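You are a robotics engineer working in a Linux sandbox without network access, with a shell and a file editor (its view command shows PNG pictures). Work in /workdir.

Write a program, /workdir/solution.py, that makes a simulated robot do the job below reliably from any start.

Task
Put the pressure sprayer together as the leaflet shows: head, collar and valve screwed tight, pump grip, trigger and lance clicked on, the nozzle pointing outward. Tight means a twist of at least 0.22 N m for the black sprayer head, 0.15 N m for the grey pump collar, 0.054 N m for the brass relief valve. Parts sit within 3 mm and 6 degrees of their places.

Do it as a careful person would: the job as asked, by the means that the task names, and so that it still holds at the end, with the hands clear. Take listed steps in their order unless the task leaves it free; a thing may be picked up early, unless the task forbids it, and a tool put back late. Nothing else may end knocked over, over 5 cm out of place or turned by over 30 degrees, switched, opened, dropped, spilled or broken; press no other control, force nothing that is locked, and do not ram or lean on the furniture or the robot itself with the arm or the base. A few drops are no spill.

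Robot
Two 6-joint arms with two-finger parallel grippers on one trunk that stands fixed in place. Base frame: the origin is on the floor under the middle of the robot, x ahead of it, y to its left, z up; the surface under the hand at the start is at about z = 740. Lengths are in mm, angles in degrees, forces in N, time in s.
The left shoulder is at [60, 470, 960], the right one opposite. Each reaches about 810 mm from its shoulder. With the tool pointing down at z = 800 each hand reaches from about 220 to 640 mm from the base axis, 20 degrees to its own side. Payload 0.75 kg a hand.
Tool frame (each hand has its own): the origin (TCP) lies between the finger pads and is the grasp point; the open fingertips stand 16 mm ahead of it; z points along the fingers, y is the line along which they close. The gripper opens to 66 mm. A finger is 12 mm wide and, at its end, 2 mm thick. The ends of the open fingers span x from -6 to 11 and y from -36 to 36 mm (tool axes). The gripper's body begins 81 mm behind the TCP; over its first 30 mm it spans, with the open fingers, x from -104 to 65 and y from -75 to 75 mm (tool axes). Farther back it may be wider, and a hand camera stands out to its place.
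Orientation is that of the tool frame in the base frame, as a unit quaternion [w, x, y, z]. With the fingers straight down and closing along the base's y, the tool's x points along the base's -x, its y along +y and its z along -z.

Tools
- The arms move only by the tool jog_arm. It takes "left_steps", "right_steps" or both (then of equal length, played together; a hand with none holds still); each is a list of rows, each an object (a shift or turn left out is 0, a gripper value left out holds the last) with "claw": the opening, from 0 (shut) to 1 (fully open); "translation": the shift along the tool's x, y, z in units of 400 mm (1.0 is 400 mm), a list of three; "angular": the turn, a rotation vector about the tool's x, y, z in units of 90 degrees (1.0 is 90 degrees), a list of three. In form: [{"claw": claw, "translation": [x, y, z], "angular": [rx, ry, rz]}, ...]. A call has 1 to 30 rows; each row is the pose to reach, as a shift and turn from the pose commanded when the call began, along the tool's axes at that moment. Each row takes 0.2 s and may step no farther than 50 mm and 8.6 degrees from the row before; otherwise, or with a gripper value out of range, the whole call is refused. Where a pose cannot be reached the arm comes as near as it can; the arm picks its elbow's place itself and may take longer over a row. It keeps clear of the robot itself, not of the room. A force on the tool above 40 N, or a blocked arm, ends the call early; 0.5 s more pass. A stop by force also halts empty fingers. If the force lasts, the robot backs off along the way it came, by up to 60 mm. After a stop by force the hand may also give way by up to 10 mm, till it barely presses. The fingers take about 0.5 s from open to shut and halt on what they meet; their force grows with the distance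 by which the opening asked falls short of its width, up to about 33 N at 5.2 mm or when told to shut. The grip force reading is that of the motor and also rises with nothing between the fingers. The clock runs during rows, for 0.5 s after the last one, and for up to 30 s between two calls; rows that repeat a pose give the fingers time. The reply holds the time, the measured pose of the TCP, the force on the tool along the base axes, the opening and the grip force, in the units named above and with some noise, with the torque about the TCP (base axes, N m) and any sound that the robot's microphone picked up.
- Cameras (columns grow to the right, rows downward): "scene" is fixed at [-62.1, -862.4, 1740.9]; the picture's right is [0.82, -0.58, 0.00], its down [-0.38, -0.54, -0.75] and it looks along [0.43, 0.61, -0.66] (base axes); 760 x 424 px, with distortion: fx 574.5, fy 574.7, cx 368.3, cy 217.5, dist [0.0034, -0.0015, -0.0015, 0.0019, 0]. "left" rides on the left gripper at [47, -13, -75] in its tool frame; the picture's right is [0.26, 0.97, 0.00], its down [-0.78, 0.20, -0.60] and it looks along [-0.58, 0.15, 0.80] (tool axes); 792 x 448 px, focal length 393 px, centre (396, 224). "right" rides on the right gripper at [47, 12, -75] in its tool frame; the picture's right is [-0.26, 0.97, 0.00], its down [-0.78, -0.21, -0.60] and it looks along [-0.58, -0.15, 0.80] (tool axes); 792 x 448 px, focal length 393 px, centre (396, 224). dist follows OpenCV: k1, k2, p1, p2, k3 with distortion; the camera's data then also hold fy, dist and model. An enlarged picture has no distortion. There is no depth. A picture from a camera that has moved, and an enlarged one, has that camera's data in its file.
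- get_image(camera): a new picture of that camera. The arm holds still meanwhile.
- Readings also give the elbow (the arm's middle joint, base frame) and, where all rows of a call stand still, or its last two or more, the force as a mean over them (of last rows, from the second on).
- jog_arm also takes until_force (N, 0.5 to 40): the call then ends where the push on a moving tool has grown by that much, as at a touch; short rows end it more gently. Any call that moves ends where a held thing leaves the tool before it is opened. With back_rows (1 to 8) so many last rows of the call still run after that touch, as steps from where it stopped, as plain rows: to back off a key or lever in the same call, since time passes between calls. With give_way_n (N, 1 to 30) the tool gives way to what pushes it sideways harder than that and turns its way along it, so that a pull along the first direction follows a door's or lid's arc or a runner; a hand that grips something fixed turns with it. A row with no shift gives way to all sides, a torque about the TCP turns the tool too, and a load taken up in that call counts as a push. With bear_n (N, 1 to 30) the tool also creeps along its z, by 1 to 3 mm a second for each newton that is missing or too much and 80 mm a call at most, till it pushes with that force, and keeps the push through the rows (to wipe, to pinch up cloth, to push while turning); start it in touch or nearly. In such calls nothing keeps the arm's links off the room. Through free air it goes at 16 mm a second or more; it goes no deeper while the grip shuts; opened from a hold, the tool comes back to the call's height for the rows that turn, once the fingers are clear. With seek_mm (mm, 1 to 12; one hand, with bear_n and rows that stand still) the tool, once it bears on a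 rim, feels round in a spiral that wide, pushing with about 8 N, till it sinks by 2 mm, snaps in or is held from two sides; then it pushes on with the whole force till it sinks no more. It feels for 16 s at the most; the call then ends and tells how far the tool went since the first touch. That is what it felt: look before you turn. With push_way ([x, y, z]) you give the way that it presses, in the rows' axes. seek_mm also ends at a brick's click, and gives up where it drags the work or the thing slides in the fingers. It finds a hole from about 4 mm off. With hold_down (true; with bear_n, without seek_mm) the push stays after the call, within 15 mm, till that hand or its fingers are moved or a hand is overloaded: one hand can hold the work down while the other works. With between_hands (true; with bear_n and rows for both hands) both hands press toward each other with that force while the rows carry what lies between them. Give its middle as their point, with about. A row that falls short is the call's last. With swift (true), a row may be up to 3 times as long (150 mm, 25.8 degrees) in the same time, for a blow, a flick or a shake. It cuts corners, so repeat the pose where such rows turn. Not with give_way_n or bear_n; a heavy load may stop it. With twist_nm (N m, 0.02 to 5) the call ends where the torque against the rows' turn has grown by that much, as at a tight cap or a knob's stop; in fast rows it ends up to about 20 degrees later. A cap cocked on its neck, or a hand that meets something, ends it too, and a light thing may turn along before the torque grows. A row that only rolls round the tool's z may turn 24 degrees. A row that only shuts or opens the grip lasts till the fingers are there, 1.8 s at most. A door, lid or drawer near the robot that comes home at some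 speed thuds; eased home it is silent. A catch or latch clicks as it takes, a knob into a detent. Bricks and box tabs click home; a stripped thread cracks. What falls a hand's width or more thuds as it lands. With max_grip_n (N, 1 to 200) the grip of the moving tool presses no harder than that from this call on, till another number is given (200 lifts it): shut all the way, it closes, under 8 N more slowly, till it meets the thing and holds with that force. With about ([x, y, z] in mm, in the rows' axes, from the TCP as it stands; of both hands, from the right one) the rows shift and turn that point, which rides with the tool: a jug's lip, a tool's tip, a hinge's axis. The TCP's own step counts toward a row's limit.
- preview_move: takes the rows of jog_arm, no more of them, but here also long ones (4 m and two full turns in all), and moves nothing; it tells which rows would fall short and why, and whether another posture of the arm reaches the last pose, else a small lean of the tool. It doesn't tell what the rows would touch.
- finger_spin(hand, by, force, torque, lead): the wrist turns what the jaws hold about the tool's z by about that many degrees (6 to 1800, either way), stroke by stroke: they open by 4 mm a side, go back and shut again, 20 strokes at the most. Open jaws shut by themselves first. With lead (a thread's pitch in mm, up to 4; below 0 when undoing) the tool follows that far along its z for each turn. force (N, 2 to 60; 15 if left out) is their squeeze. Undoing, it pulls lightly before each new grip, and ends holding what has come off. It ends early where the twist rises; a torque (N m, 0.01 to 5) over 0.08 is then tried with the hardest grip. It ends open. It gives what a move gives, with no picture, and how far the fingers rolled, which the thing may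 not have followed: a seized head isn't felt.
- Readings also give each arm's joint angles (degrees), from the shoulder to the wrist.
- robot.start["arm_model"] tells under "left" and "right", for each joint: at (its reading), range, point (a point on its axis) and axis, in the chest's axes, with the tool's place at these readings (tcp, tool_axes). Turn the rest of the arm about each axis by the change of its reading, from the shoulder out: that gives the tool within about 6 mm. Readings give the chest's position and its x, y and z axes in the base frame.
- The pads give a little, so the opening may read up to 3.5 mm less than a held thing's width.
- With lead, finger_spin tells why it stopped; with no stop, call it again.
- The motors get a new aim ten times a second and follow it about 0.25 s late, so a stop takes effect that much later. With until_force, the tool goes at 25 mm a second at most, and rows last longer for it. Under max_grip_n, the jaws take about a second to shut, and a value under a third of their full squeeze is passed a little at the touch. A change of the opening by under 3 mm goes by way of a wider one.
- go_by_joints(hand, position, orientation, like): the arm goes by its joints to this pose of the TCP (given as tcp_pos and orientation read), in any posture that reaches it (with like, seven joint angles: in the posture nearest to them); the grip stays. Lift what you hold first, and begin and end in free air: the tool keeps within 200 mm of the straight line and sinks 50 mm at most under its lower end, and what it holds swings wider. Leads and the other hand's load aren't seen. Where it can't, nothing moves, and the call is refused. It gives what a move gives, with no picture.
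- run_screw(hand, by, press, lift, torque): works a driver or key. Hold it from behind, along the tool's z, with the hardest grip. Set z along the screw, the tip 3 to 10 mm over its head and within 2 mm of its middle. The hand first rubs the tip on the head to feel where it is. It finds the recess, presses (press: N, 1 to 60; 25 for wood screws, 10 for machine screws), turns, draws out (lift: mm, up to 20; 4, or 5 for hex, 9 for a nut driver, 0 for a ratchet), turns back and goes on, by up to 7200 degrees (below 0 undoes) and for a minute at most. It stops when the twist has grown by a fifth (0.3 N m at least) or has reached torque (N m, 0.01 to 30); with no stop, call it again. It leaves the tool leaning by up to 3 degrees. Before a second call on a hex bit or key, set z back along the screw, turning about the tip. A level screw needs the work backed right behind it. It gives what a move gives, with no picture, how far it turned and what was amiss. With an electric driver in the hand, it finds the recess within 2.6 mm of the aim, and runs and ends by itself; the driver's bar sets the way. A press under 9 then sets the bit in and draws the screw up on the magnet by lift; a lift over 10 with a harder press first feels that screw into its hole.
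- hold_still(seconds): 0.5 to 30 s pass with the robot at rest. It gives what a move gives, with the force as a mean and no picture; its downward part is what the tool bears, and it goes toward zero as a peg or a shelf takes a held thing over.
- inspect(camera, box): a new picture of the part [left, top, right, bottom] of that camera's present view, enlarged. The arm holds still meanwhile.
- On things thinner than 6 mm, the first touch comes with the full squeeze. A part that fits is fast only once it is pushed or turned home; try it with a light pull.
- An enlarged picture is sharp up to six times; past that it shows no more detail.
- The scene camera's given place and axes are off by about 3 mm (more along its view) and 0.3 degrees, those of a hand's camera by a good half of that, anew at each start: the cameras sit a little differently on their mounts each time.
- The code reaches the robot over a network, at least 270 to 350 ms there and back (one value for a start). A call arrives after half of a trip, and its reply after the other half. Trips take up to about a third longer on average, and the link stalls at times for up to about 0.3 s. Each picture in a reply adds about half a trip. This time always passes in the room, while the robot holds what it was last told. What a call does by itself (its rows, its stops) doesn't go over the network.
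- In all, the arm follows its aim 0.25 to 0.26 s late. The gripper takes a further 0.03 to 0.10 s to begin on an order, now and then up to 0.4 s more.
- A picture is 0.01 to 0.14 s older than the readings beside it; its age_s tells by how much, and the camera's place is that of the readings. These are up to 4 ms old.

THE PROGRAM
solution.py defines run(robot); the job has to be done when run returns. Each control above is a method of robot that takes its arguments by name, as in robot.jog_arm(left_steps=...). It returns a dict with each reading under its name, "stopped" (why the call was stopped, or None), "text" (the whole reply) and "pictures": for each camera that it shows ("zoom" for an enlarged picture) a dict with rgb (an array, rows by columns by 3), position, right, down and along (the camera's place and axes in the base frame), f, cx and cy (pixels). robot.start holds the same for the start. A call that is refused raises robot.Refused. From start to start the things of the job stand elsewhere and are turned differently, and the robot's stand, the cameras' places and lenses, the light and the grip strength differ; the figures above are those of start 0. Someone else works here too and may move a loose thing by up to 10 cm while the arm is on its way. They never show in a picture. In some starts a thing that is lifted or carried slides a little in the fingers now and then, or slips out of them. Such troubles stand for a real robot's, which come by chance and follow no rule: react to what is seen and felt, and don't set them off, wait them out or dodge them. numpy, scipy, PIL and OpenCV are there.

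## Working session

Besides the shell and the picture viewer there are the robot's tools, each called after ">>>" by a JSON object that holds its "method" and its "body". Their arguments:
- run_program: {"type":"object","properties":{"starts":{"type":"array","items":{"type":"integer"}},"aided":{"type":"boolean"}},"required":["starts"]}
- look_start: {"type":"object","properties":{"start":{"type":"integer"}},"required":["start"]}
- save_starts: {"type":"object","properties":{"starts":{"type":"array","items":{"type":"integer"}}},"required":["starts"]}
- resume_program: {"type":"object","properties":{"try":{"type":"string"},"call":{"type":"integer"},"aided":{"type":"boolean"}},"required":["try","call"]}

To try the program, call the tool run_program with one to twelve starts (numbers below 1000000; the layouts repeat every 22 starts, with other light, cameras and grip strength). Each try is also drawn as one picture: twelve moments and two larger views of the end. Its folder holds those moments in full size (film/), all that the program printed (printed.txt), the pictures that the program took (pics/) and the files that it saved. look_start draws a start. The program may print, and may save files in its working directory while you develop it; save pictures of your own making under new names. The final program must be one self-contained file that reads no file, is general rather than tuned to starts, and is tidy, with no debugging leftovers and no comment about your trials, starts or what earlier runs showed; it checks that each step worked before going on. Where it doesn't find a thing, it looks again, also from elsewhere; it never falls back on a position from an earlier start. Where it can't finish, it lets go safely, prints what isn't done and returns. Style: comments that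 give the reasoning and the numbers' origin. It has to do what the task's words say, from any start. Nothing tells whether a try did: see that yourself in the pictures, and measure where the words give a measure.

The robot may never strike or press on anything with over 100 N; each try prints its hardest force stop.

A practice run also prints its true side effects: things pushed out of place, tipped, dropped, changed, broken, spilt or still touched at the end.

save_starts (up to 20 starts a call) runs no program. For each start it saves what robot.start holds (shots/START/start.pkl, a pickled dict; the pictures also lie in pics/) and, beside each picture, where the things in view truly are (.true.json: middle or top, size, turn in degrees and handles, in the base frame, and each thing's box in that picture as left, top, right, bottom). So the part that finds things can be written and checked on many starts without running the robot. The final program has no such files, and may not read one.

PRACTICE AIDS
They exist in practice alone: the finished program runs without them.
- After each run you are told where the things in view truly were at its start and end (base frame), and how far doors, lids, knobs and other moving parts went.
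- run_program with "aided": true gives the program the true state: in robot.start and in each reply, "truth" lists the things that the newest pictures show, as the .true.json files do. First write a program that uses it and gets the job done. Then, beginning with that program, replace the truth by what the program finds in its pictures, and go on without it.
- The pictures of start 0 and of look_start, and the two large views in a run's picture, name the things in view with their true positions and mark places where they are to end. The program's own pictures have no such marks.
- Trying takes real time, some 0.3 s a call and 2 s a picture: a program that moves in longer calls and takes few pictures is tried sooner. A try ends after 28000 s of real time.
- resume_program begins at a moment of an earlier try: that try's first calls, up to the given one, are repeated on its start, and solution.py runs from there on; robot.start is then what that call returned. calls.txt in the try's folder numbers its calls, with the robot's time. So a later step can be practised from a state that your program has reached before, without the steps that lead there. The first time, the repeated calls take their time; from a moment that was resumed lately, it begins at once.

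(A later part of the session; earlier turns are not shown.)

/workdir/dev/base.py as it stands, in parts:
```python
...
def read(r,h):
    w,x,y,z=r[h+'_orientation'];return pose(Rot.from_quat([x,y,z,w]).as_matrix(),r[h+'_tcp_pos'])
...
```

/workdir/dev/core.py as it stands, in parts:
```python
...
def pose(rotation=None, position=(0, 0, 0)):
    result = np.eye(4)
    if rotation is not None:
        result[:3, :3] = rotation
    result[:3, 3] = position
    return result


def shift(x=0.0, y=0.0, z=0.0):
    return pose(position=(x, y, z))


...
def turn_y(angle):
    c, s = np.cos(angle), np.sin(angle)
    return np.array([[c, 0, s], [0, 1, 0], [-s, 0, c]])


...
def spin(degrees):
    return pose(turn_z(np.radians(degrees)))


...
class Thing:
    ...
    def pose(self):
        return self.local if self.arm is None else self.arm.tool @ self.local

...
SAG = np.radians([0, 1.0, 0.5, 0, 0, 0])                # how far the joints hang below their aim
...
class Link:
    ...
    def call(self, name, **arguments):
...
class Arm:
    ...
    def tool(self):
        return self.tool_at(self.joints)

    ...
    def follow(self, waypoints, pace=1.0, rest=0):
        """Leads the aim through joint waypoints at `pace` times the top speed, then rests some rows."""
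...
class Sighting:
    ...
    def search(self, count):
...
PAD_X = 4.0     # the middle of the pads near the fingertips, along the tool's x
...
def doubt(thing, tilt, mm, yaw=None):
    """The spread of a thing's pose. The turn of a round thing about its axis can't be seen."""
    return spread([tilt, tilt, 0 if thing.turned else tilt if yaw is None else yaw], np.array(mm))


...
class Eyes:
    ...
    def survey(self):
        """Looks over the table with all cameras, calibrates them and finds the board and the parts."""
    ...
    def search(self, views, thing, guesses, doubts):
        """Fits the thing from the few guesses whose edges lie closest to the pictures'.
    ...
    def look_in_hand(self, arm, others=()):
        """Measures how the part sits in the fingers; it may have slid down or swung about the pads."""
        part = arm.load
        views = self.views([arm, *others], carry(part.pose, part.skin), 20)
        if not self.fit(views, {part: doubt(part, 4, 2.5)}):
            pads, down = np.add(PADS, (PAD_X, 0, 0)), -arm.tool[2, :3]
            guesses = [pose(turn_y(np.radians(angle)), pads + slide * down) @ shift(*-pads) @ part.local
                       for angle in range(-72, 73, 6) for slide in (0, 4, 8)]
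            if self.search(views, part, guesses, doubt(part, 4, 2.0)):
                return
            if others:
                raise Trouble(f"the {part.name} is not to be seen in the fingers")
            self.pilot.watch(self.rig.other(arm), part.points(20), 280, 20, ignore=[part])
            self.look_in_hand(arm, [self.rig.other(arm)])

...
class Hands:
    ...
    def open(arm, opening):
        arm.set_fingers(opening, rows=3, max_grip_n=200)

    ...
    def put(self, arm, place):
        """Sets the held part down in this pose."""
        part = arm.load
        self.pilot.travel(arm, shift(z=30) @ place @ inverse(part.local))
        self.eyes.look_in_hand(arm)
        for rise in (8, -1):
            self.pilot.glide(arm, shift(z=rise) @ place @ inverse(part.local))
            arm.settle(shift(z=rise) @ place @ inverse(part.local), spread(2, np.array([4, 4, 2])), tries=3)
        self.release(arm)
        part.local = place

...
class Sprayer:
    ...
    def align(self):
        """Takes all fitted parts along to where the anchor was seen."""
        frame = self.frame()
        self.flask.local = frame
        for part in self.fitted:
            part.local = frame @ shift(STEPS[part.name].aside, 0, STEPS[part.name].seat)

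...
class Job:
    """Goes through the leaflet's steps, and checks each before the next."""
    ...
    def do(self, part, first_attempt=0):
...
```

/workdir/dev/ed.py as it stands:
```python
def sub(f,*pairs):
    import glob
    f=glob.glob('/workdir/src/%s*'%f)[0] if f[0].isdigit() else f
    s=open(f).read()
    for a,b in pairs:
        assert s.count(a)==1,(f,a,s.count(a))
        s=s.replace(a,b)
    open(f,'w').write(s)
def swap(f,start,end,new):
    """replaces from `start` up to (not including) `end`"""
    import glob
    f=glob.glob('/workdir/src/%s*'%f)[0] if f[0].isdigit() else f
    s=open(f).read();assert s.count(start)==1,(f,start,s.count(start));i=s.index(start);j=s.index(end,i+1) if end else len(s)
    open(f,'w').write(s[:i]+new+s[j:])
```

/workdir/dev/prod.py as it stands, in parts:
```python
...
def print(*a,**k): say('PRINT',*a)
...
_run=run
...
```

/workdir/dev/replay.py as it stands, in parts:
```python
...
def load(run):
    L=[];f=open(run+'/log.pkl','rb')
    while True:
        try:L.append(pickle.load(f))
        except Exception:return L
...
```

```bash
cd /workdir && ls runs/054_start242 runs/054_start242/pics | head -12; ls runs/054_start242/pics | grep png | sort -n | tail -32 | tr '\n' ' '; tail -190 runs/054_start242/calls.txt | awk '{printf "%s:%s:%s ", $1,$2,substr($4,1,4)}'
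```

```text
runs/054_start242:
calls.txt
film
film.png
pics
printed.txt
solution.py

runs/054_start242/pics:
000_left.json
000_left.png
000_right.json
1515_zoom.png 1516_zoom.png 1535_zoom.png 1536_zoom.png 1540_zoom.png 1544_zoom.png 1551_zoom.png 1553_zoom.png 1554_zoom.png 1562_zoom.png 1563_zoom.png 1565_zoom.png 1566_zoom.png 1574_zoom.png 1575_zoom.png 1577_zoom.png 1578_zoom.png 1586_zoom.png 1588_zoom.png 1596_zoom.png 1597_zoom.png 1605_zoom.png 1606_zoom.png 1614_zoom.png 1616_zoom.png 1624_zoom.png 1625_zoom.png 1634_zoom.png 1635_zoom.png 1640_zoom.png 1642_zoom.png 1643_zoom.png 1389:2275.9:jog_ 1390:2277.5:jog_ 1391:2277.9:insp 1392:2278.6:insp 1393:2279.4:insp 1394:2280.0:insp 1395:2282.4:jog_ 1396:2282.8:insp 1397:2283.3:insp 1398:2285.0:jog_ 1399:2286.3:jog_ 1400:2287.6:jog_ 1401:2288.9:jog_ 1402:2290.2:jog_ 1403:2291.5:jog_ 1404:2292.8:jog_ 1405:2294.2:jog_ 1406:2295.5:jog_ 1407:2296.8:jog_ 1408:2298.0:jog_ 1409:2299.3:jog_ 1410:2300.6:jog_ 1411:2301.9:jog_ 1412:2302.4:insp 1413:2303.0:insp 1414:2304.4:jog_ 1415:2305.9:jog_ 1416:2306.3:insp 1417:2306.9:insp 1418:2309.6:jog_ 1419:2310.2:insp 1420:2312.2:jog_ 1421:2313.5:jog_ 1422:2314.8:jog_ 1423:2316.2:jog_ 1424:2317.5:jog_ 1425:2318.8:jog_ 1426:2320.1:jog_ 1427:2321.4:jog_ 1428:2321.8:insp 1429:2322.3:insp 1430:2324.5:jog_ 1431:2326.4:jog_ 1432:2328.2:jog_ 1433:2329.7:jog_ 1434:2331.4:jog_ 1435:2332.9:jog_ 1436:2335.0:jog_ 1437:2335.4:insp 1438:2336.0:insp 1439:2336.8:insp 1440:2337.4:insp 1441:2345.5:jog_ 1442:2346.9:jog_ 1443:2348.2:jog_ 1444:2349.5:jog_ 1445:2351.6:jog_ 1446:2353.5:jog_ 1447:2354.9:jog_ 1448:2356.5:jog_ 1449:2356.9:insp 1450:2357.5:insp 1451:2359.4:jog_ 1452:2360.7:jog_ 1453:2362.1:jog_ 1454:2363.3:jog_ 1455:2364.4:jog_ 1456:2365.5:jog_ 1457:2366.6:jog_ 1458:2367.7:jog_ 1459:2369.8:jog_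 1460:2371.8:jog_ 1461:2373.4:jog_ 1462:2374.6:jog_ 1463:2375.8:jog_ 1464:2376.9:jog_ 1465:2378.0:jog_ 1466:2379.3:jog_ 1467:2380.8:jog_ 1468:2382.8:jog_ 1469:2383.2:insp 1470:2383.8:insp 1471:2386.8:jog_ 1472:2412.1:jog_ 1473:2415.2:jog_ 1474:2415.6:insp 1475:2417.7:jog_ 1476:2419.0:jog_ 1477:2419.3:insp 1478:2421.3:jog_ 1479:2422.6:jog_ 1480:2423.9:jog_ 1481:2425.2:jog_ 1482:2426.9:jog_ 1483:2429.2:jog_ 1484:2429.6:insp 1485:2433.1:jog_ 1486:2433.5:insp 1487:2434.1:insp 1488:2438.5:hold 1489:2439.6:jog_ 1490:2441.1:jog_ 1491:2442.2:go_b 1492:2443.4:jog_ 1493:2444.6:go_b 1494:2446.9:jog_ 1495:2447.3:insp 1496:2447.9:insp 1497:2451.4:jog_ 1498:2451.8:insp 1499:2452.4:insp 1500:2456.8:hold 1501:2457.8:jog_ 1502:2459.3:jog_ 1503:2460.4:go_b 1504:2461.5:jog_ 1505:2462.7:go_b 1506:2465.1:jog_ 1507:2465.5:insp 1508:2466.3:insp 1509:2469.8:jog_ 1510:2470.2:insp 1511:2470.8:insp 1512:2475.4:hold 1513:2476.5:jog_ 1514:2478.0:jog_ 1515:2479.1:go_b 1516:2480.2:jog_ 1517:2481.2:go_b 1518:2483.7:jog_ 1519:2484.2:insp 1520:2491.4:jog_ 1521:2491.8:insp 1522:2495.2:hold 1523:2496.3:jog_ 1524:2497.9:jog_ 1525:2499.0:go_b 1526:2500.3:jog_ 1527:2501.5:go_b 1528:2502.9:jog_ 1529:2503.3:insp 1530:2503.9:insp 1531:2507.4:hold 1532:2508.5:jog_ 1533:2510.1:jog_ 1534:2511.3:go_b 1535:2512.4:jog_ 1536:2513.4:go_b 1537:2514.9:jog_ 1538:2515.4:insp 1539:2516.0:insp 1540:2519.6:hold 1541:2520.7:jog_ 1542:2522.2:jog_ 1543:2523.4:go_b 1544:2524.4:jog_ 1545:2525.5:go_b 1546:2526.9:jog_ 1547:2527.3:insp 1548:2528.9:jog_ 1549:2529.3:insp 1550:2532.8:hold 1551:2533.9:jog_ 1552:2535.5:jog_ 1553:2536.6:go_b 1554:2537.7:jog_ 1555:2538.8:go_b 1556:2540.3:jog_ 1557:2540.7:insp 1558:2541.4:insp 1559:2544.9:hold 1560:2546.1:jog_ 1561:2547.6:jog_ 1562:2548.7:go_b 1563:2549.8:jog_ 1564:2550.9:go_b 1565:2552.3:jog_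 1566:2552.7:insp 1567:2553.4:insp 1568:2555.7:jog_ 1569:2556.8:jog_ 1570:2558.9:jog_ 1571:2560.6:jog_ 1572:2561.0:insp 1573:2569.4:jog_ 1574:2569.8:insp 1575:2570.4:insp 1576:2579.8:jog_ 1577:2582.3:jog_ 1578:2587.1:jog_ 
```

View /workdir/runs/054_start242/film.png

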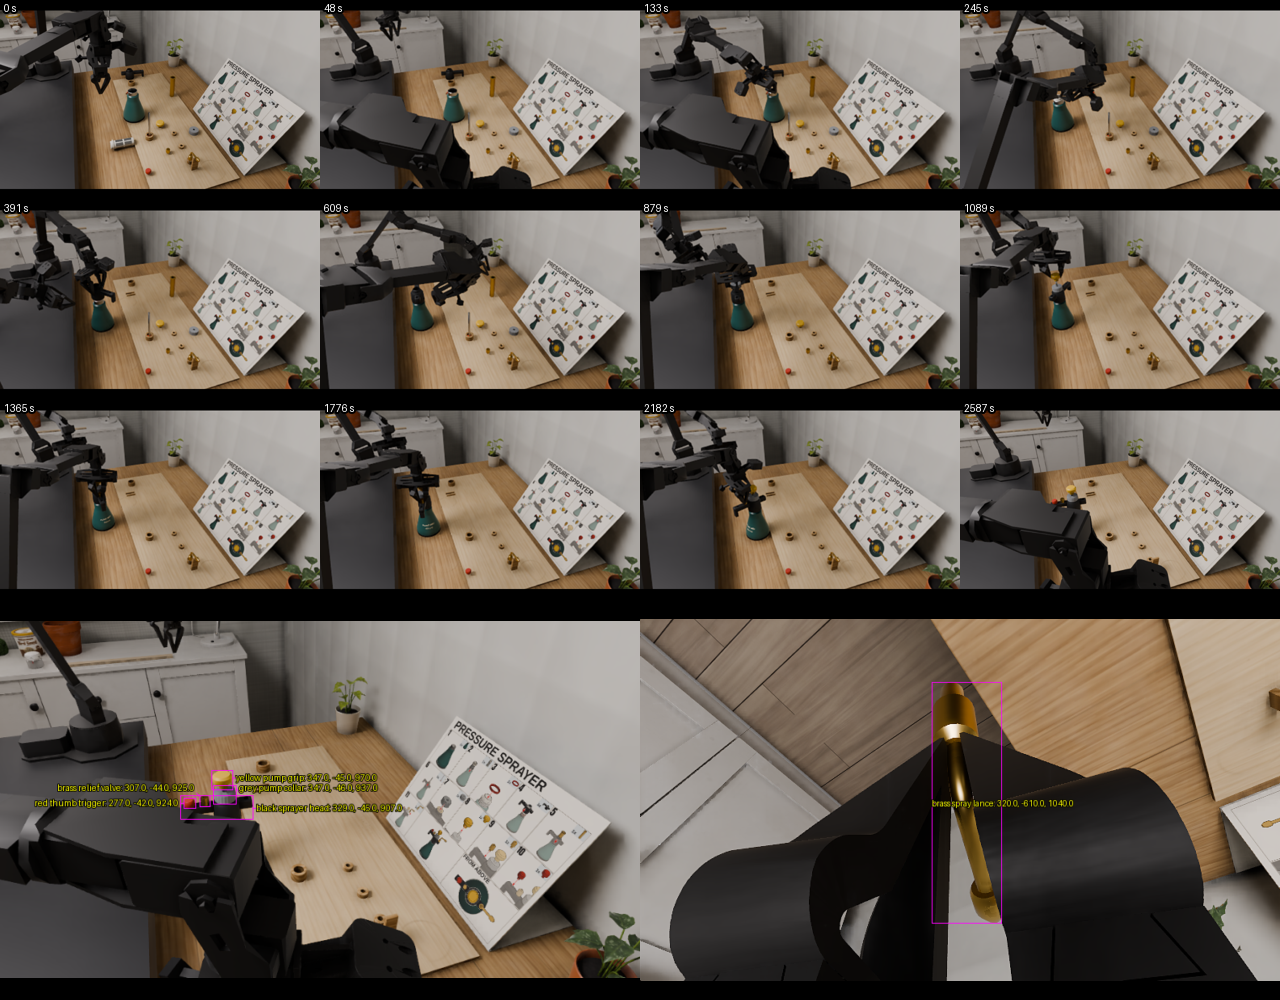

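```bash
cd /workdir && P=runs/054_start242/pics; ./py dev/mont.py 3 520 $P/1540_zoom.png $P/1544_zoom.png $P/1551_zoom.png $P/1553_zoom.png $P/1554_zoom.png $P/1588_zoom.png; cat $P/1544_zoom.json | tr -d ' \n' | cut -c1-600; echo; cat $P/1551_zoom.json | tr -d ' \n'| cut -c1-600; ls $P | grep ^1551
```

```text
{"position":[599.1,-235.4,873.9],"right":[0.9754,-0.2154,0.0484],"down":[-0.1813,-0.6563,0.7324],"along":[-0.126,-0.7231,-0.6792],"f":511.4,"cx":380.4,"cy":201.9,"age_s":0.019}

{"position":[596.6,-238.7,893.8],"right":[0.9735,-0.2217,0.0572],"down":[-0.1903,-0.6443,0.7407],"along":[-0.1274,-0.732,-0.6693],"f":392.7,"cx":396.0,"cy":224.0,"age_s":0.03}
1551_zoom.json
1551_zoom.png
```

View /workdir/v/m.png

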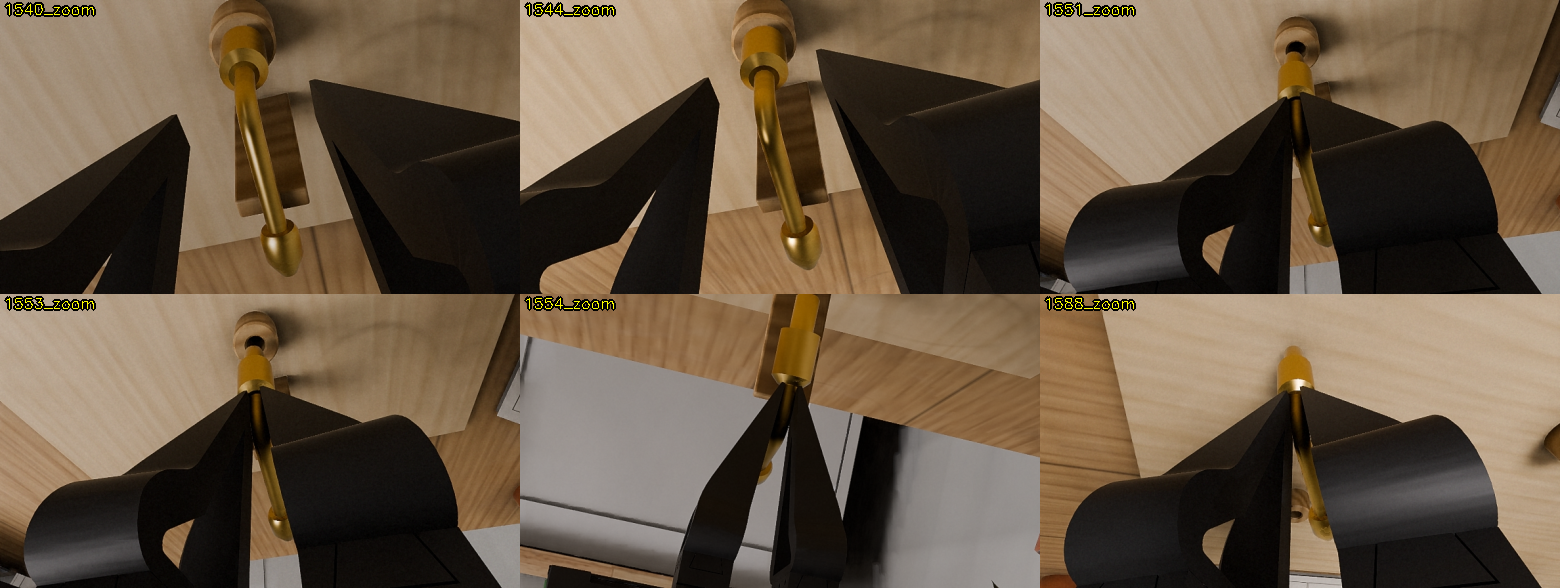

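```bash
cd /workdir && cat > /tmp/e.py <<'E'
from ed import *
sub('70',
("""            guesses = [pose(turn_y(np.radians(angle)), pads + slide * down) @ shift(*-pads) @ part.local
                       for angle in range(-72, 73, 6) for slide in (0, 4, 8)]
            if self.search(views, part, guesses, doubt(part, 4, 2.0)):
                return
""","""            for slides in (range(0, 9, 4), range(12, 33, 4)):      # a thinner section may catch a part that slips
                guesses = [pose(turn_y(np.radians(angle)), pads) @ shift(*slide * down - pads) @ part.local
                           for angle in range(-72, 73, 6) for slide in slides]
                if self.search(views, part, guesses, doubt(part, 4, 2.0)):
                    return
"""))
sub('75',
("""        self.eyes.look_in_hand(arm)
        for rise in (8, -1):""","""        with contextlib.suppress(Trouble):      # if it hangs lower than thought, the soft arm gives way
            self.eyes.look_in_hand(arm)
        for rise in (8, -1):"""))
E
./py /tmp/e.py && cat > dev/x_slid.py <<'E'
# practice only: goes on after the lance slid in 054/242
def run(robot):
    spy=Spy(robot);now=spy.start;_st['start']='/workdir/shots/242/start.pkl';spy.start=pickle.load(open(_st['start'],'rb'))
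    def go(job):
        W=job.world;R=job.rig.arms['right'];job.rig.link.call('hold_still',seconds=.5);R.opening=0
        say('width',R.width,'tool',R.tool)
        pitch=np.degrees(np.arcsin(-R.tool[2,2]));held=R.tool
        for a in job.rig.arms.values():a.go(a.joints-SAG)
        for a in job.rig.arms.values():a.follow([a.joints-np.radians([0,15,0,0,0,0])])
        parts=W.parts;W.parts={};job.eyes.survey();W.parts=parts
        S=job.sprayer;S.head.local=shift(347,-46,876)@spin(-4);S.fitted=[p for p in parts.values() if p.name not in('flask','lance')];S.align()
        job.proven=True;l=parts['lance'];axes=pose(held[:3,:3]).T@spin(-90)
        l.arm,R.load=R,l;l.local=shift(PAD_X,0,8)@axes@shift(z=-27)
        job.do(l)
    Job.run=go
    try:_run(spy)
    except Exception:say('CRASH',traceback.format_exc())
    say('END cpu %.0f'%time.process_time())
E
./build dev/prod.py dev/x_slid.py
```

```text
(no output)
```

>>> {"method": "save_starts", "body": {"starts": [242]}}

```text
shots/242: start.pkl, pics/000_scene.true.json, pics/000_right.true.json, pics/000_left.true.json
```

>>> {"method": "resume_program", "body": {"try": "054_start242", "call": 1483, "aided": true}}

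```text
start 242: the program ran to its end; ended at 3038 s after 287 calls; force stops 1, the hardest at 48 N; side effects: none; picture: runs/056_start242/film.png
truly, at the start (base frame, mm): teal sprayer flask middle [446.0, 37.0, 824.0], turned -162.0 degrees; white strainer tube middle [355.0, -130.0, 759.0], turned 61.0 degrees; red neck seal middle [471.0, 232.0, 759.0], turned -90.0 degrees; brass pump barrel middle [686.0, 148.0, 808.0], turned -175.0 degrees; piston rod middle [474.0, -128.0, 820.0], turned -90.0 degrees; black sprayer head middle [527.0, 416.0, 780.0], turned 173.0 degrees; grey pump collar middle [672.0, -152.0, 758.0], turned -77.0 degrees; yellow pump grip middle [541.0, -71.0, 764.0], turned 121.0 degrees; brass relief valve middle [519.0, -231.0, 761.0], turned 78.0 degrees; red thumb trigger middle [418.0, -300.0, 760.0], turned -129.0 degrees; brass spray lance middle [585.0, -322.0, 789.0], turned -90.0 degrees; sprayer kit board middle [563.0, 3.0, 776.0], turned -90.0 degrees
truly, at the end (base frame, mm): teal sprayer flask middle [350.0, -72.0, 815.0], turned 152.0 degrees; black sprayer head middle [362.0, -59.0, 907.0], turned -132.0 degrees; grey pump collar middle [350.0, -72.0, 937.0], turned 139.0 degrees; yellow pump grip middle [351.0, -73.0, 970.0], turned 106.0 degrees; brass relief valve middle [377.0, -42.0, 925.0], turned -118.0 degrees; red thumb trigger middle [397.0, -20.0, 924.0], turned 25.0 degrees; brass spray lance middle [306.0, -122.0, 945.0], turned -131.0 degrees
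```

```bash
cd /workdir; grep -v "settle" runs/055*/out.txt | cut -c1-200 | head -70
```

```text
grep: runs/055*/out.txt: No such file or directory
```

```bash
cd /workdir; grep -v "settle\|\.fit()\|watch(\|locate(" runs/056*/out.txt | cut -c1-190 | head -100
```

```text
[1 p2301 2431s] width 5.5 tool [[  -0.03    1.      0.01  586.4 ]
 [   0.98    0.03   -0.2  -300.2 ]
 [  -0.2     0.01   -0.98  829.7 ]
 [   0.      0.      0.      1.  ]]
[5 p2308 2436s] survey()
[59 p2465 2528s] survey ->  
 cpu18
[59 p2465 2528s] CHECKPOINT lance call 59
[59 p2465 2528s] hold_over(R)
[60 p2484 2528s] .search(lance) -> 0.00 lance q0.37 d[-1.4  0.7 -1. ] r[-0.4 -1.4 -0.9] r 
[60 p2486 2528s] .search(lance) -> 0.53 lance q0.53 d[-0.1  2.7 -0.2] r[-3.2  0.1 -3.3] r 
[60 p2486 2528s] !! hold_over(R) NoWay the lance can't be brought to its place as it is held
[60 p2486 2528s] PRINT lance: the lance can't be brought to its place as it is held
[60 p2486 2528s] recover(lance regrasp=False)
[68 p2508 2560s] ..search(head) -> 0.00 head q0.19 d[2.5 4.8 0.6] r[ 0.  -0.   0.9] l 
[68 p2510 2560s] ..search(head) -> 0.67 head q0.67 d[ 0.  -0.5  1. ] r[0.  0.  7.3] l 
[68 p2510 2560s] hold_over(R)
[69 p2515 2560s] !! hold_over(R) NoWay the lance can't be brought to its place as it is held
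[69 p2515 2560s] PRINT lance: the lance can't be brought to its place as it is held
[69 p2515 2560s] recover(lance regrasp=False)
[77 p2527 2575s] hold_over(R)
[78 p2528 2575s] !! hold_over(R) NoWay the lance can't be brought to its place as it is held
[78 p2528 2575s] PRINT lance: the lance can't be brought to its place as it is held
[78 p2528 2575s] recover(lance regrasp=True)
[86 p2540 2586s] .put_aside(R)
[86 p2541 2586s] ..put(R)
[91 p2553 2599s]   < jog_arm stopped in row 4 (right hand): the force on the tool passed its limit at 48 N (the readings are from after the stop); the commanded pose is now the measured one 
[91 p2553 2599s] ..!! put(R) Trouble the right arm was stopped in row 4 (right hand): the force on the tool passed its limit at 48 N (the readings are from after the stop); the commanded pos
[91 p2553 2599s] PRINT lance: the right arm was stopped in row 4 (right hand): the force on the tool passed its limit at 48 N (the readings are from after the stop); the commanded pose is no
[91 p2553 2599s] recover(lance regrasp=False)
[99 p2566 2609s] hold_over(R)
[100 p2568 2609s] .search(lance) -> 0.48 lance q0.48 d[ 0.2 -0.  -0.4] r[ 0.2 -0.2 -0. ] r 
[100 p2568 2609s] !! hold_over(R) NoWay the lance can't be brought to its place as it is held
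[100 p2568 2609s] PRINT lance: the lance can't be brought to its place as it is held
[100 p2568 2609s] recover(lance regrasp=False)
[108 p2583 2621s] hold_over(R)
[109 p2585 2621s] !! hold_over(R) NoWay the lance can't be brought to its place as it is held
[109 p2585 2621s] PRINT lance: the lance can't be brought to its place as it is held
[109 p2585 2621s] recover(lance regrasp=True)
[117 p2598 2632s] .put_aside(R)
[117 p2598 2632s] ..put(R)
[119 p2603 2635s] ...search(lance) -> 0.63 lance q0.63 d[ 0.2 -1.4 -0.6] r[ 1.4 -1.6  0.6] r 
[121 p2615 2645s] ...release(R)
[124 p2627 2650s] face(lance) ->  y34 cpu5
[124 p2629 2650s] plans plan(r c1.6 h27 pitch90 roll0 yaw0) plan(r c1.7 h27 pitch90 roll0 yaw0) cpu2
[124 p2629 2650s] grasp(lance)
[129 p2641 2665s] .seek(lance)
[133 p2653 2672s] ..find(lance least=0.26) -> 0.54  cpu4
[133 p2653 2672s] ..confirm(lance)
[137 p2662 2682s] ...search(lance) -> 0.61 lance q0.61 d[ 0.1 -0.2 -0.2] r[ 0.5 -0.2 -0.1] rr 
[137 p2662 2682s] ..confirm -> True  
[137 p2662 2682s] .seek ->  [ 354.  -379.6  747. ] t90 true [350.0, -381.0, 747.0] y-18 t90 cpu5
[137 p2664 2682s] plans cpu1
[137 p2664 2682s] turn_over(lance False)
[137 p2759 2682s] turn_over -> False  cpu94
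[137 p2759 2682s] make_room(lance)
[137 p2759 2682s] make_room -> False  
[137 p2759 2682s] PRINT lance: no grasp reaches the lance where it lies
[137 p2759 2682s] recover(lance regrasp=False)
[144 p2789 2723s] .is_on_sprayer(lance)
[144 p2789 2723s] .is_on_sprayer -> False  
[144 p2789 2723s] .confirm(lance)
[148 p2797 2728s] ..search(lance) -> 0.61 lance q0.61 d[ 0.1 -0.2 -0.2] r[ 0.5 -0.2 -0.1] rr 
[148 p2797 2728s] .confirm -> True  
[148 p2827 2728s] face(lance) ->  y34 cpu30
[148 p2829 2728s] plans cpu1
[148 p2829 2728s] turn_over(lance False)
[148 p2902 2728s] turn_over -> False  cpu73
[148 p2902 2728s] make_room(lance)
[148 p2902 2728s] make_room -> False  
[148 p2902 2728s] PRINT lance: no grasp reaches the lance where it lies
[148 p2902 2728s] recover(lance regrasp=False)
[155 p2934 2769s] .is_on_sprayer(lance)
[155 p2934 2769s] .is_on_sprayer -> False  
[155 p2934 2769s] .confirm(lance)
[159 p2941 2774s] ..search(lance) -> 0.61 lance q0.61 d[-0.  -0.6 -0. ] r[0.  0.1 0. ] rr 
[159 p2941 2774s] .confirm -> True  
[159 p2970 2774s] .turn_sprayer(180)
[172 p3013 2825s] ..look() -> 0.00 true [352.0, -78.0, 937.0] y-56 t0 
[175 p3035 2837s] ..strokes(182.69) ->  M-0.03 
[177 p3040 2837s] ....search(head) -> 0.44 head q0.44 d[-8.7 -3.7  0.6] r[-0.  -0.  -2.9] rl cpu3
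[177 p3041 2837s] ..look() -> 0.00 true [353.0, -68.0, 937.0] y148 t0 cpu4
[187 p3066 2861s] ..strokes(27.25) ->  M-0.02 
[189 p3072 2861s] ....search(head) -> 0.53 head q0.53 d[-0.7 -4.7  0.8] r[-0.  -0.   9.5] rl cpu3
[189 p3072 2861s] ..look() -> 0.00 true [352.0, -67.0, 937.0] y136 t0 cpu4
[197 p3092 2881s] ..strokes(15.59) ->  M0.04 
[199 p3095 2881s] ..look() -> 0.00 true [351.0, -68.0, 937.0] y132 t0 
[210 p3116 2901s] ..strokes(12.15) ->  M-0.03 
[212 p3118 2901s] ..look() -> 0.00 true [351.0, -68.0, 937.0] y132 t0 
[213 p3121 2905s] face(lance) ->  y-138 cpu39
[213 p3123 2905s] plans plan(r c7.6 h30 pitch-0 roll180 yaw0) plan(r c7.8 h30 pitch25 roll180 yaw0) cpu2
[213 p3123 2905s] grasp(lance)
[232 p3154 2937s] grasp -> plan(r c7.6 h30 pitch-0 roll180 yaw0) w14.8 q[ 21.  21. 130.   1.  34. -58.] 
[233 p3156 2939s] hold_over(R)
[241 p3185 2952s] enter(R 182 head)
[244 p3190 2957s] .measure(R 182 head sides=2) ->  rel[2.3 0.2 5.5] tilt1.9 
[252 p3206 2967s] .measure(R 182 head) ->  rel[ 0.9 -2.6 -1.1] tilt1.8 
[258 p3225 2978s] .measure(R 182 head sides=3) ->  rel[-1.2  2.1  7.8] tilt1.5 
[268 p3243 2990s] .measure(R 182 head) ->  rel[-2.  -0.5 -5.1] tilt1.6 
[268 p3243 2990s] click(R)
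```

```bash
cd /workdir && awk -F'[[ ]' '$2>=86 && $2<=91' runs/056*/out.txt | cut -c1-170; cat > /tmp/a.py <<'E'
from replay import *
import re
L=load('runs/056_start242')
for n in [1,30,59,86,87,89,90,91,118,120,121,122]:
    name,k,r=L[n]
    tr=[(t['name'].split()[-1],[round(v) for v in t['centre']],t['yaw'],t['tilt']) for t in r.get('truth') or [] if any(x in t['name'] for x in('lance','head'))]
    print(n,name,r.get('right_tcp_pos'),r.get('right_force'),r.get('right_grasp_force'),r.get('right_joint angles'),tr)
for run in sorted(glob.glob('runs/052*')+glob.glob('runs/050*')):
    txt=open(run+'/out.txt').read()
    if 'DONE valve' not in txt:continue
    seg=txt.split('CHECKPOINT valve')[1].split('DONE valve')[0];tw=re.findall(r'\[(\d+) .*tighten\(\) -> (\S+)',seg);L=load(run);c=int(tw[-1][0])-4
    print(run[5:],max(L[c][2]['left_grasp_force'],L[c][2]['right_grasp_force']),[t for _,t in tw])
print([max(r['right_grasp_force'],0) for n,k,r in load('runs/056_start242')[232:236] if 'right_grasp_force' in r])
E
./py /tmp/a.py | cut -c1-260
```

```text
[86 p2540 2586s] ..fit() -> [head] head q0.71 d[-0.3  0.1  1.3] r[0.  0.  0.1] l 
[86 p2540 2586s] .locate([L,R]) ->  [354.2 -75.1 741.3] y34 true [352.0, -78.0, 815.0] y-44 t0 true [337.0, -87.0, 907.0] y33 t0 
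[86 p2540 2586s] .put_aside(R)
[86 p2541 2586s] ..put(R)
[88 p2548 2593s] ...fit() -> [lance] lance q0.44 d[-1.8  0.4  1.1] r[0.2 0.1 0.5] r 
[90 p2552 2597s] ...settle(R tries=3) -> 8.85 miss[-3.2 -1.1 -8.2] 1.1deg 
[91 p2553 2599s]   < jog_arm stopped in row 4 (right hand): the force on the tool passed its limit at 48 N (the readings are from after the stop); the commanded pose is n
[91 p2553 2599s] ..!! put(R) Trouble the right arm was stopped in row 4 (right hand): the force on the tool passed its limit at 48 N (the readings are from after the stop
[91 p2553 2599s] PRINT lance: the right arm was stopped in row 4 (right hand): the force on the tool passed its limit at 48 N (the readings are from after the stop); the 
[91 p2553 2599s] recover(lance regrasp=False)
1 hold_still [586.4, -300.2, 829.7] [3.3, 0.7, -3.4] 20.5 [21.9, 52.0, 0.0, 52.0, -11.2, 79.9, 112.5] [('head', [329, -45, 907], -4.0, 0), ('lance', [582, -325, 810], -92.0, 6)]
30 jog_arm [299.2, -600.1, 1054.3] [1.6, -0.2, 0.3] 21.0 [-28.6, -15.5, 0.0, 107.7, 0.0, 89.1, -8.6] [('head', [329, -45, 907], -4.0, 0), ('lance', [324, -606, 1035], -22.0, 13)]
59 jog_arm [298.1, -597.2, 1051.6] [-5.0, 3.0, -4.3] 20.9 [-28.0, -16.0, 0.0, 108.6, -0.2, 88.7, -8.2] [('head', [337, -87, 907], 33.0, 0), ('lance', [322, -607, 1038], -31.0, 4)]
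86 inspect None None None None [('head', [337, -87, 907], 33.0, 0), ('lance', [323, -607, 1042], -30.0, 5)]
87 jog_arm [320.8, -371.7, 809.7] [2.3, 0.5, 0.9] 21.1 [21.0, 9.4, 0.0, 132.9, -0.7, 41.4, -66.4] [('head', [337, -87, 907], 33.0, 0), ('lance', [326, -346, 793], 76.0, 3)]
89 jog_arm [318.2, -369.9, 792.1] [-3.0, -2.7, 26.9] 20.9 [21.1, 12.4, 0.0, 133.6, 0.1, 37.8, -66.6] [('head', [337, -87, 907], 33.0, 0), ('lance', [324, -345, 776], 76.0, 5)]
90 jog_arm [318.1, -369.5, 792.3] [0.6, 0.6, -1.5] 21.4 [21.2, 12.4, 0.0, 133.6, 0.1, 37.9, -66.6] [('head', [337, -87, 907], 33.0, 0), ('lance', [324, -344, 776], 76.0, 5)]
91 jog_arm [319.1, -368.8, 792.2] [-1.0, -0.4, 2.5] 21.0 [21.2, 12.4, 0.0, 133.5, 0.2, 37.6, -66.6] [('head', [337, -87, 907], 33.0, 0), ('lance', [325, -344, 776], 76.0, 5)]
118 jog_arm [322.5, -370.3, 805.3] [5.3, 1.7, -4.5] 20.9 [21.2, 10.0, 0.0, 133.2, -1.0, 39.6, -80.0] [('head', [337, -87, 907], 33.0, 0), ('lance', [322, -345, 790], 90.0, 3)]
120 jog_arm [306.3, -372.6, 783.6] [-3.9, 2.0, 3.5] 21.3 [-11.6, 30.6, 0.0, 132.2, 54.8, 62.7, -158.1] [('head', [337, -87, 907], 33.0, 0), ('lance', [321, -350, 791], 81.0, 47)]
121 jog_arm [305.7, -372.8, 776.4] [-4.2, -0.3, 7.2] 20.8 [-11.7, 32.2, 0.0, 131.7, 54.9, 62.3, -159.6] [('head', [337, -87, 907], 33.0, 0), ('lance', [320, -352, 786], 81.0, 52)]
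122 jog_arm [305.7, -372.8, 776.2] [-0.3, -0.9, -3.3] 21.3 [-11.6, 32.2, 0.0, 131.7, 54.9, 62.3, -159.5] [('head', [337, -87, 907], 33.0, 0), ('lance', [320, -352, 786], 81.0, 53)]
050_start191 29.9 ['-0.02', '0.10', '0.15']
050_start192 33.4 ['0.12', '0.15']
050_start193 32.5 ['0.03', '0.16', '0.17']
050_start194 33.2 ['-0.01', '0.17', '0.16']
050_start195 32.7 ['0.02', '0.13', '0.10']
050_start196 24.8 ['0.03', '0.11', '0.10']
050_start197 32.6 ['0.02', '0.15', '0.15']
050_start198 24.8 ['0.02', '0.11', '0.10']
050_start199 33.1 ['0.13', '0.12']
050_start201 22.2 ['0.01', '-0.01', '0.05', '0.13', '0.09']
050_start206 29.1 ['0.00', '0.12', '0.10', '0.11']
052_start222 22.0 ['0.01', '0.10', '0.09', '0.11']
052_start224 28.8 ['0.01', '0.11', '0.16']
052_start225 32.5 ['0.18', '0.19']
052_start226 21.2 ['0.03', '0.01', '0.06', '0.12', '0.10']
052_start227 32.8 ['0.03', '0.15', '0.17']
052_start228 33.1 ['0.02', '0.11', '0.11']
052_start229 33.1 ['0.03', '0.20', '0.18']
052_start230 32.8 ['0.04', '0.13', '0.12']
052_start232 32.7 ['0.00', '0.07', '0.11', '0.09']
052_start233 33.2 ['0.03', '0.11', '0.17']
052_start234 21.3 ['0.02', '0.02', '0.09', '0.10', '0.08']
[20.7, 20.7, 20.8]
```

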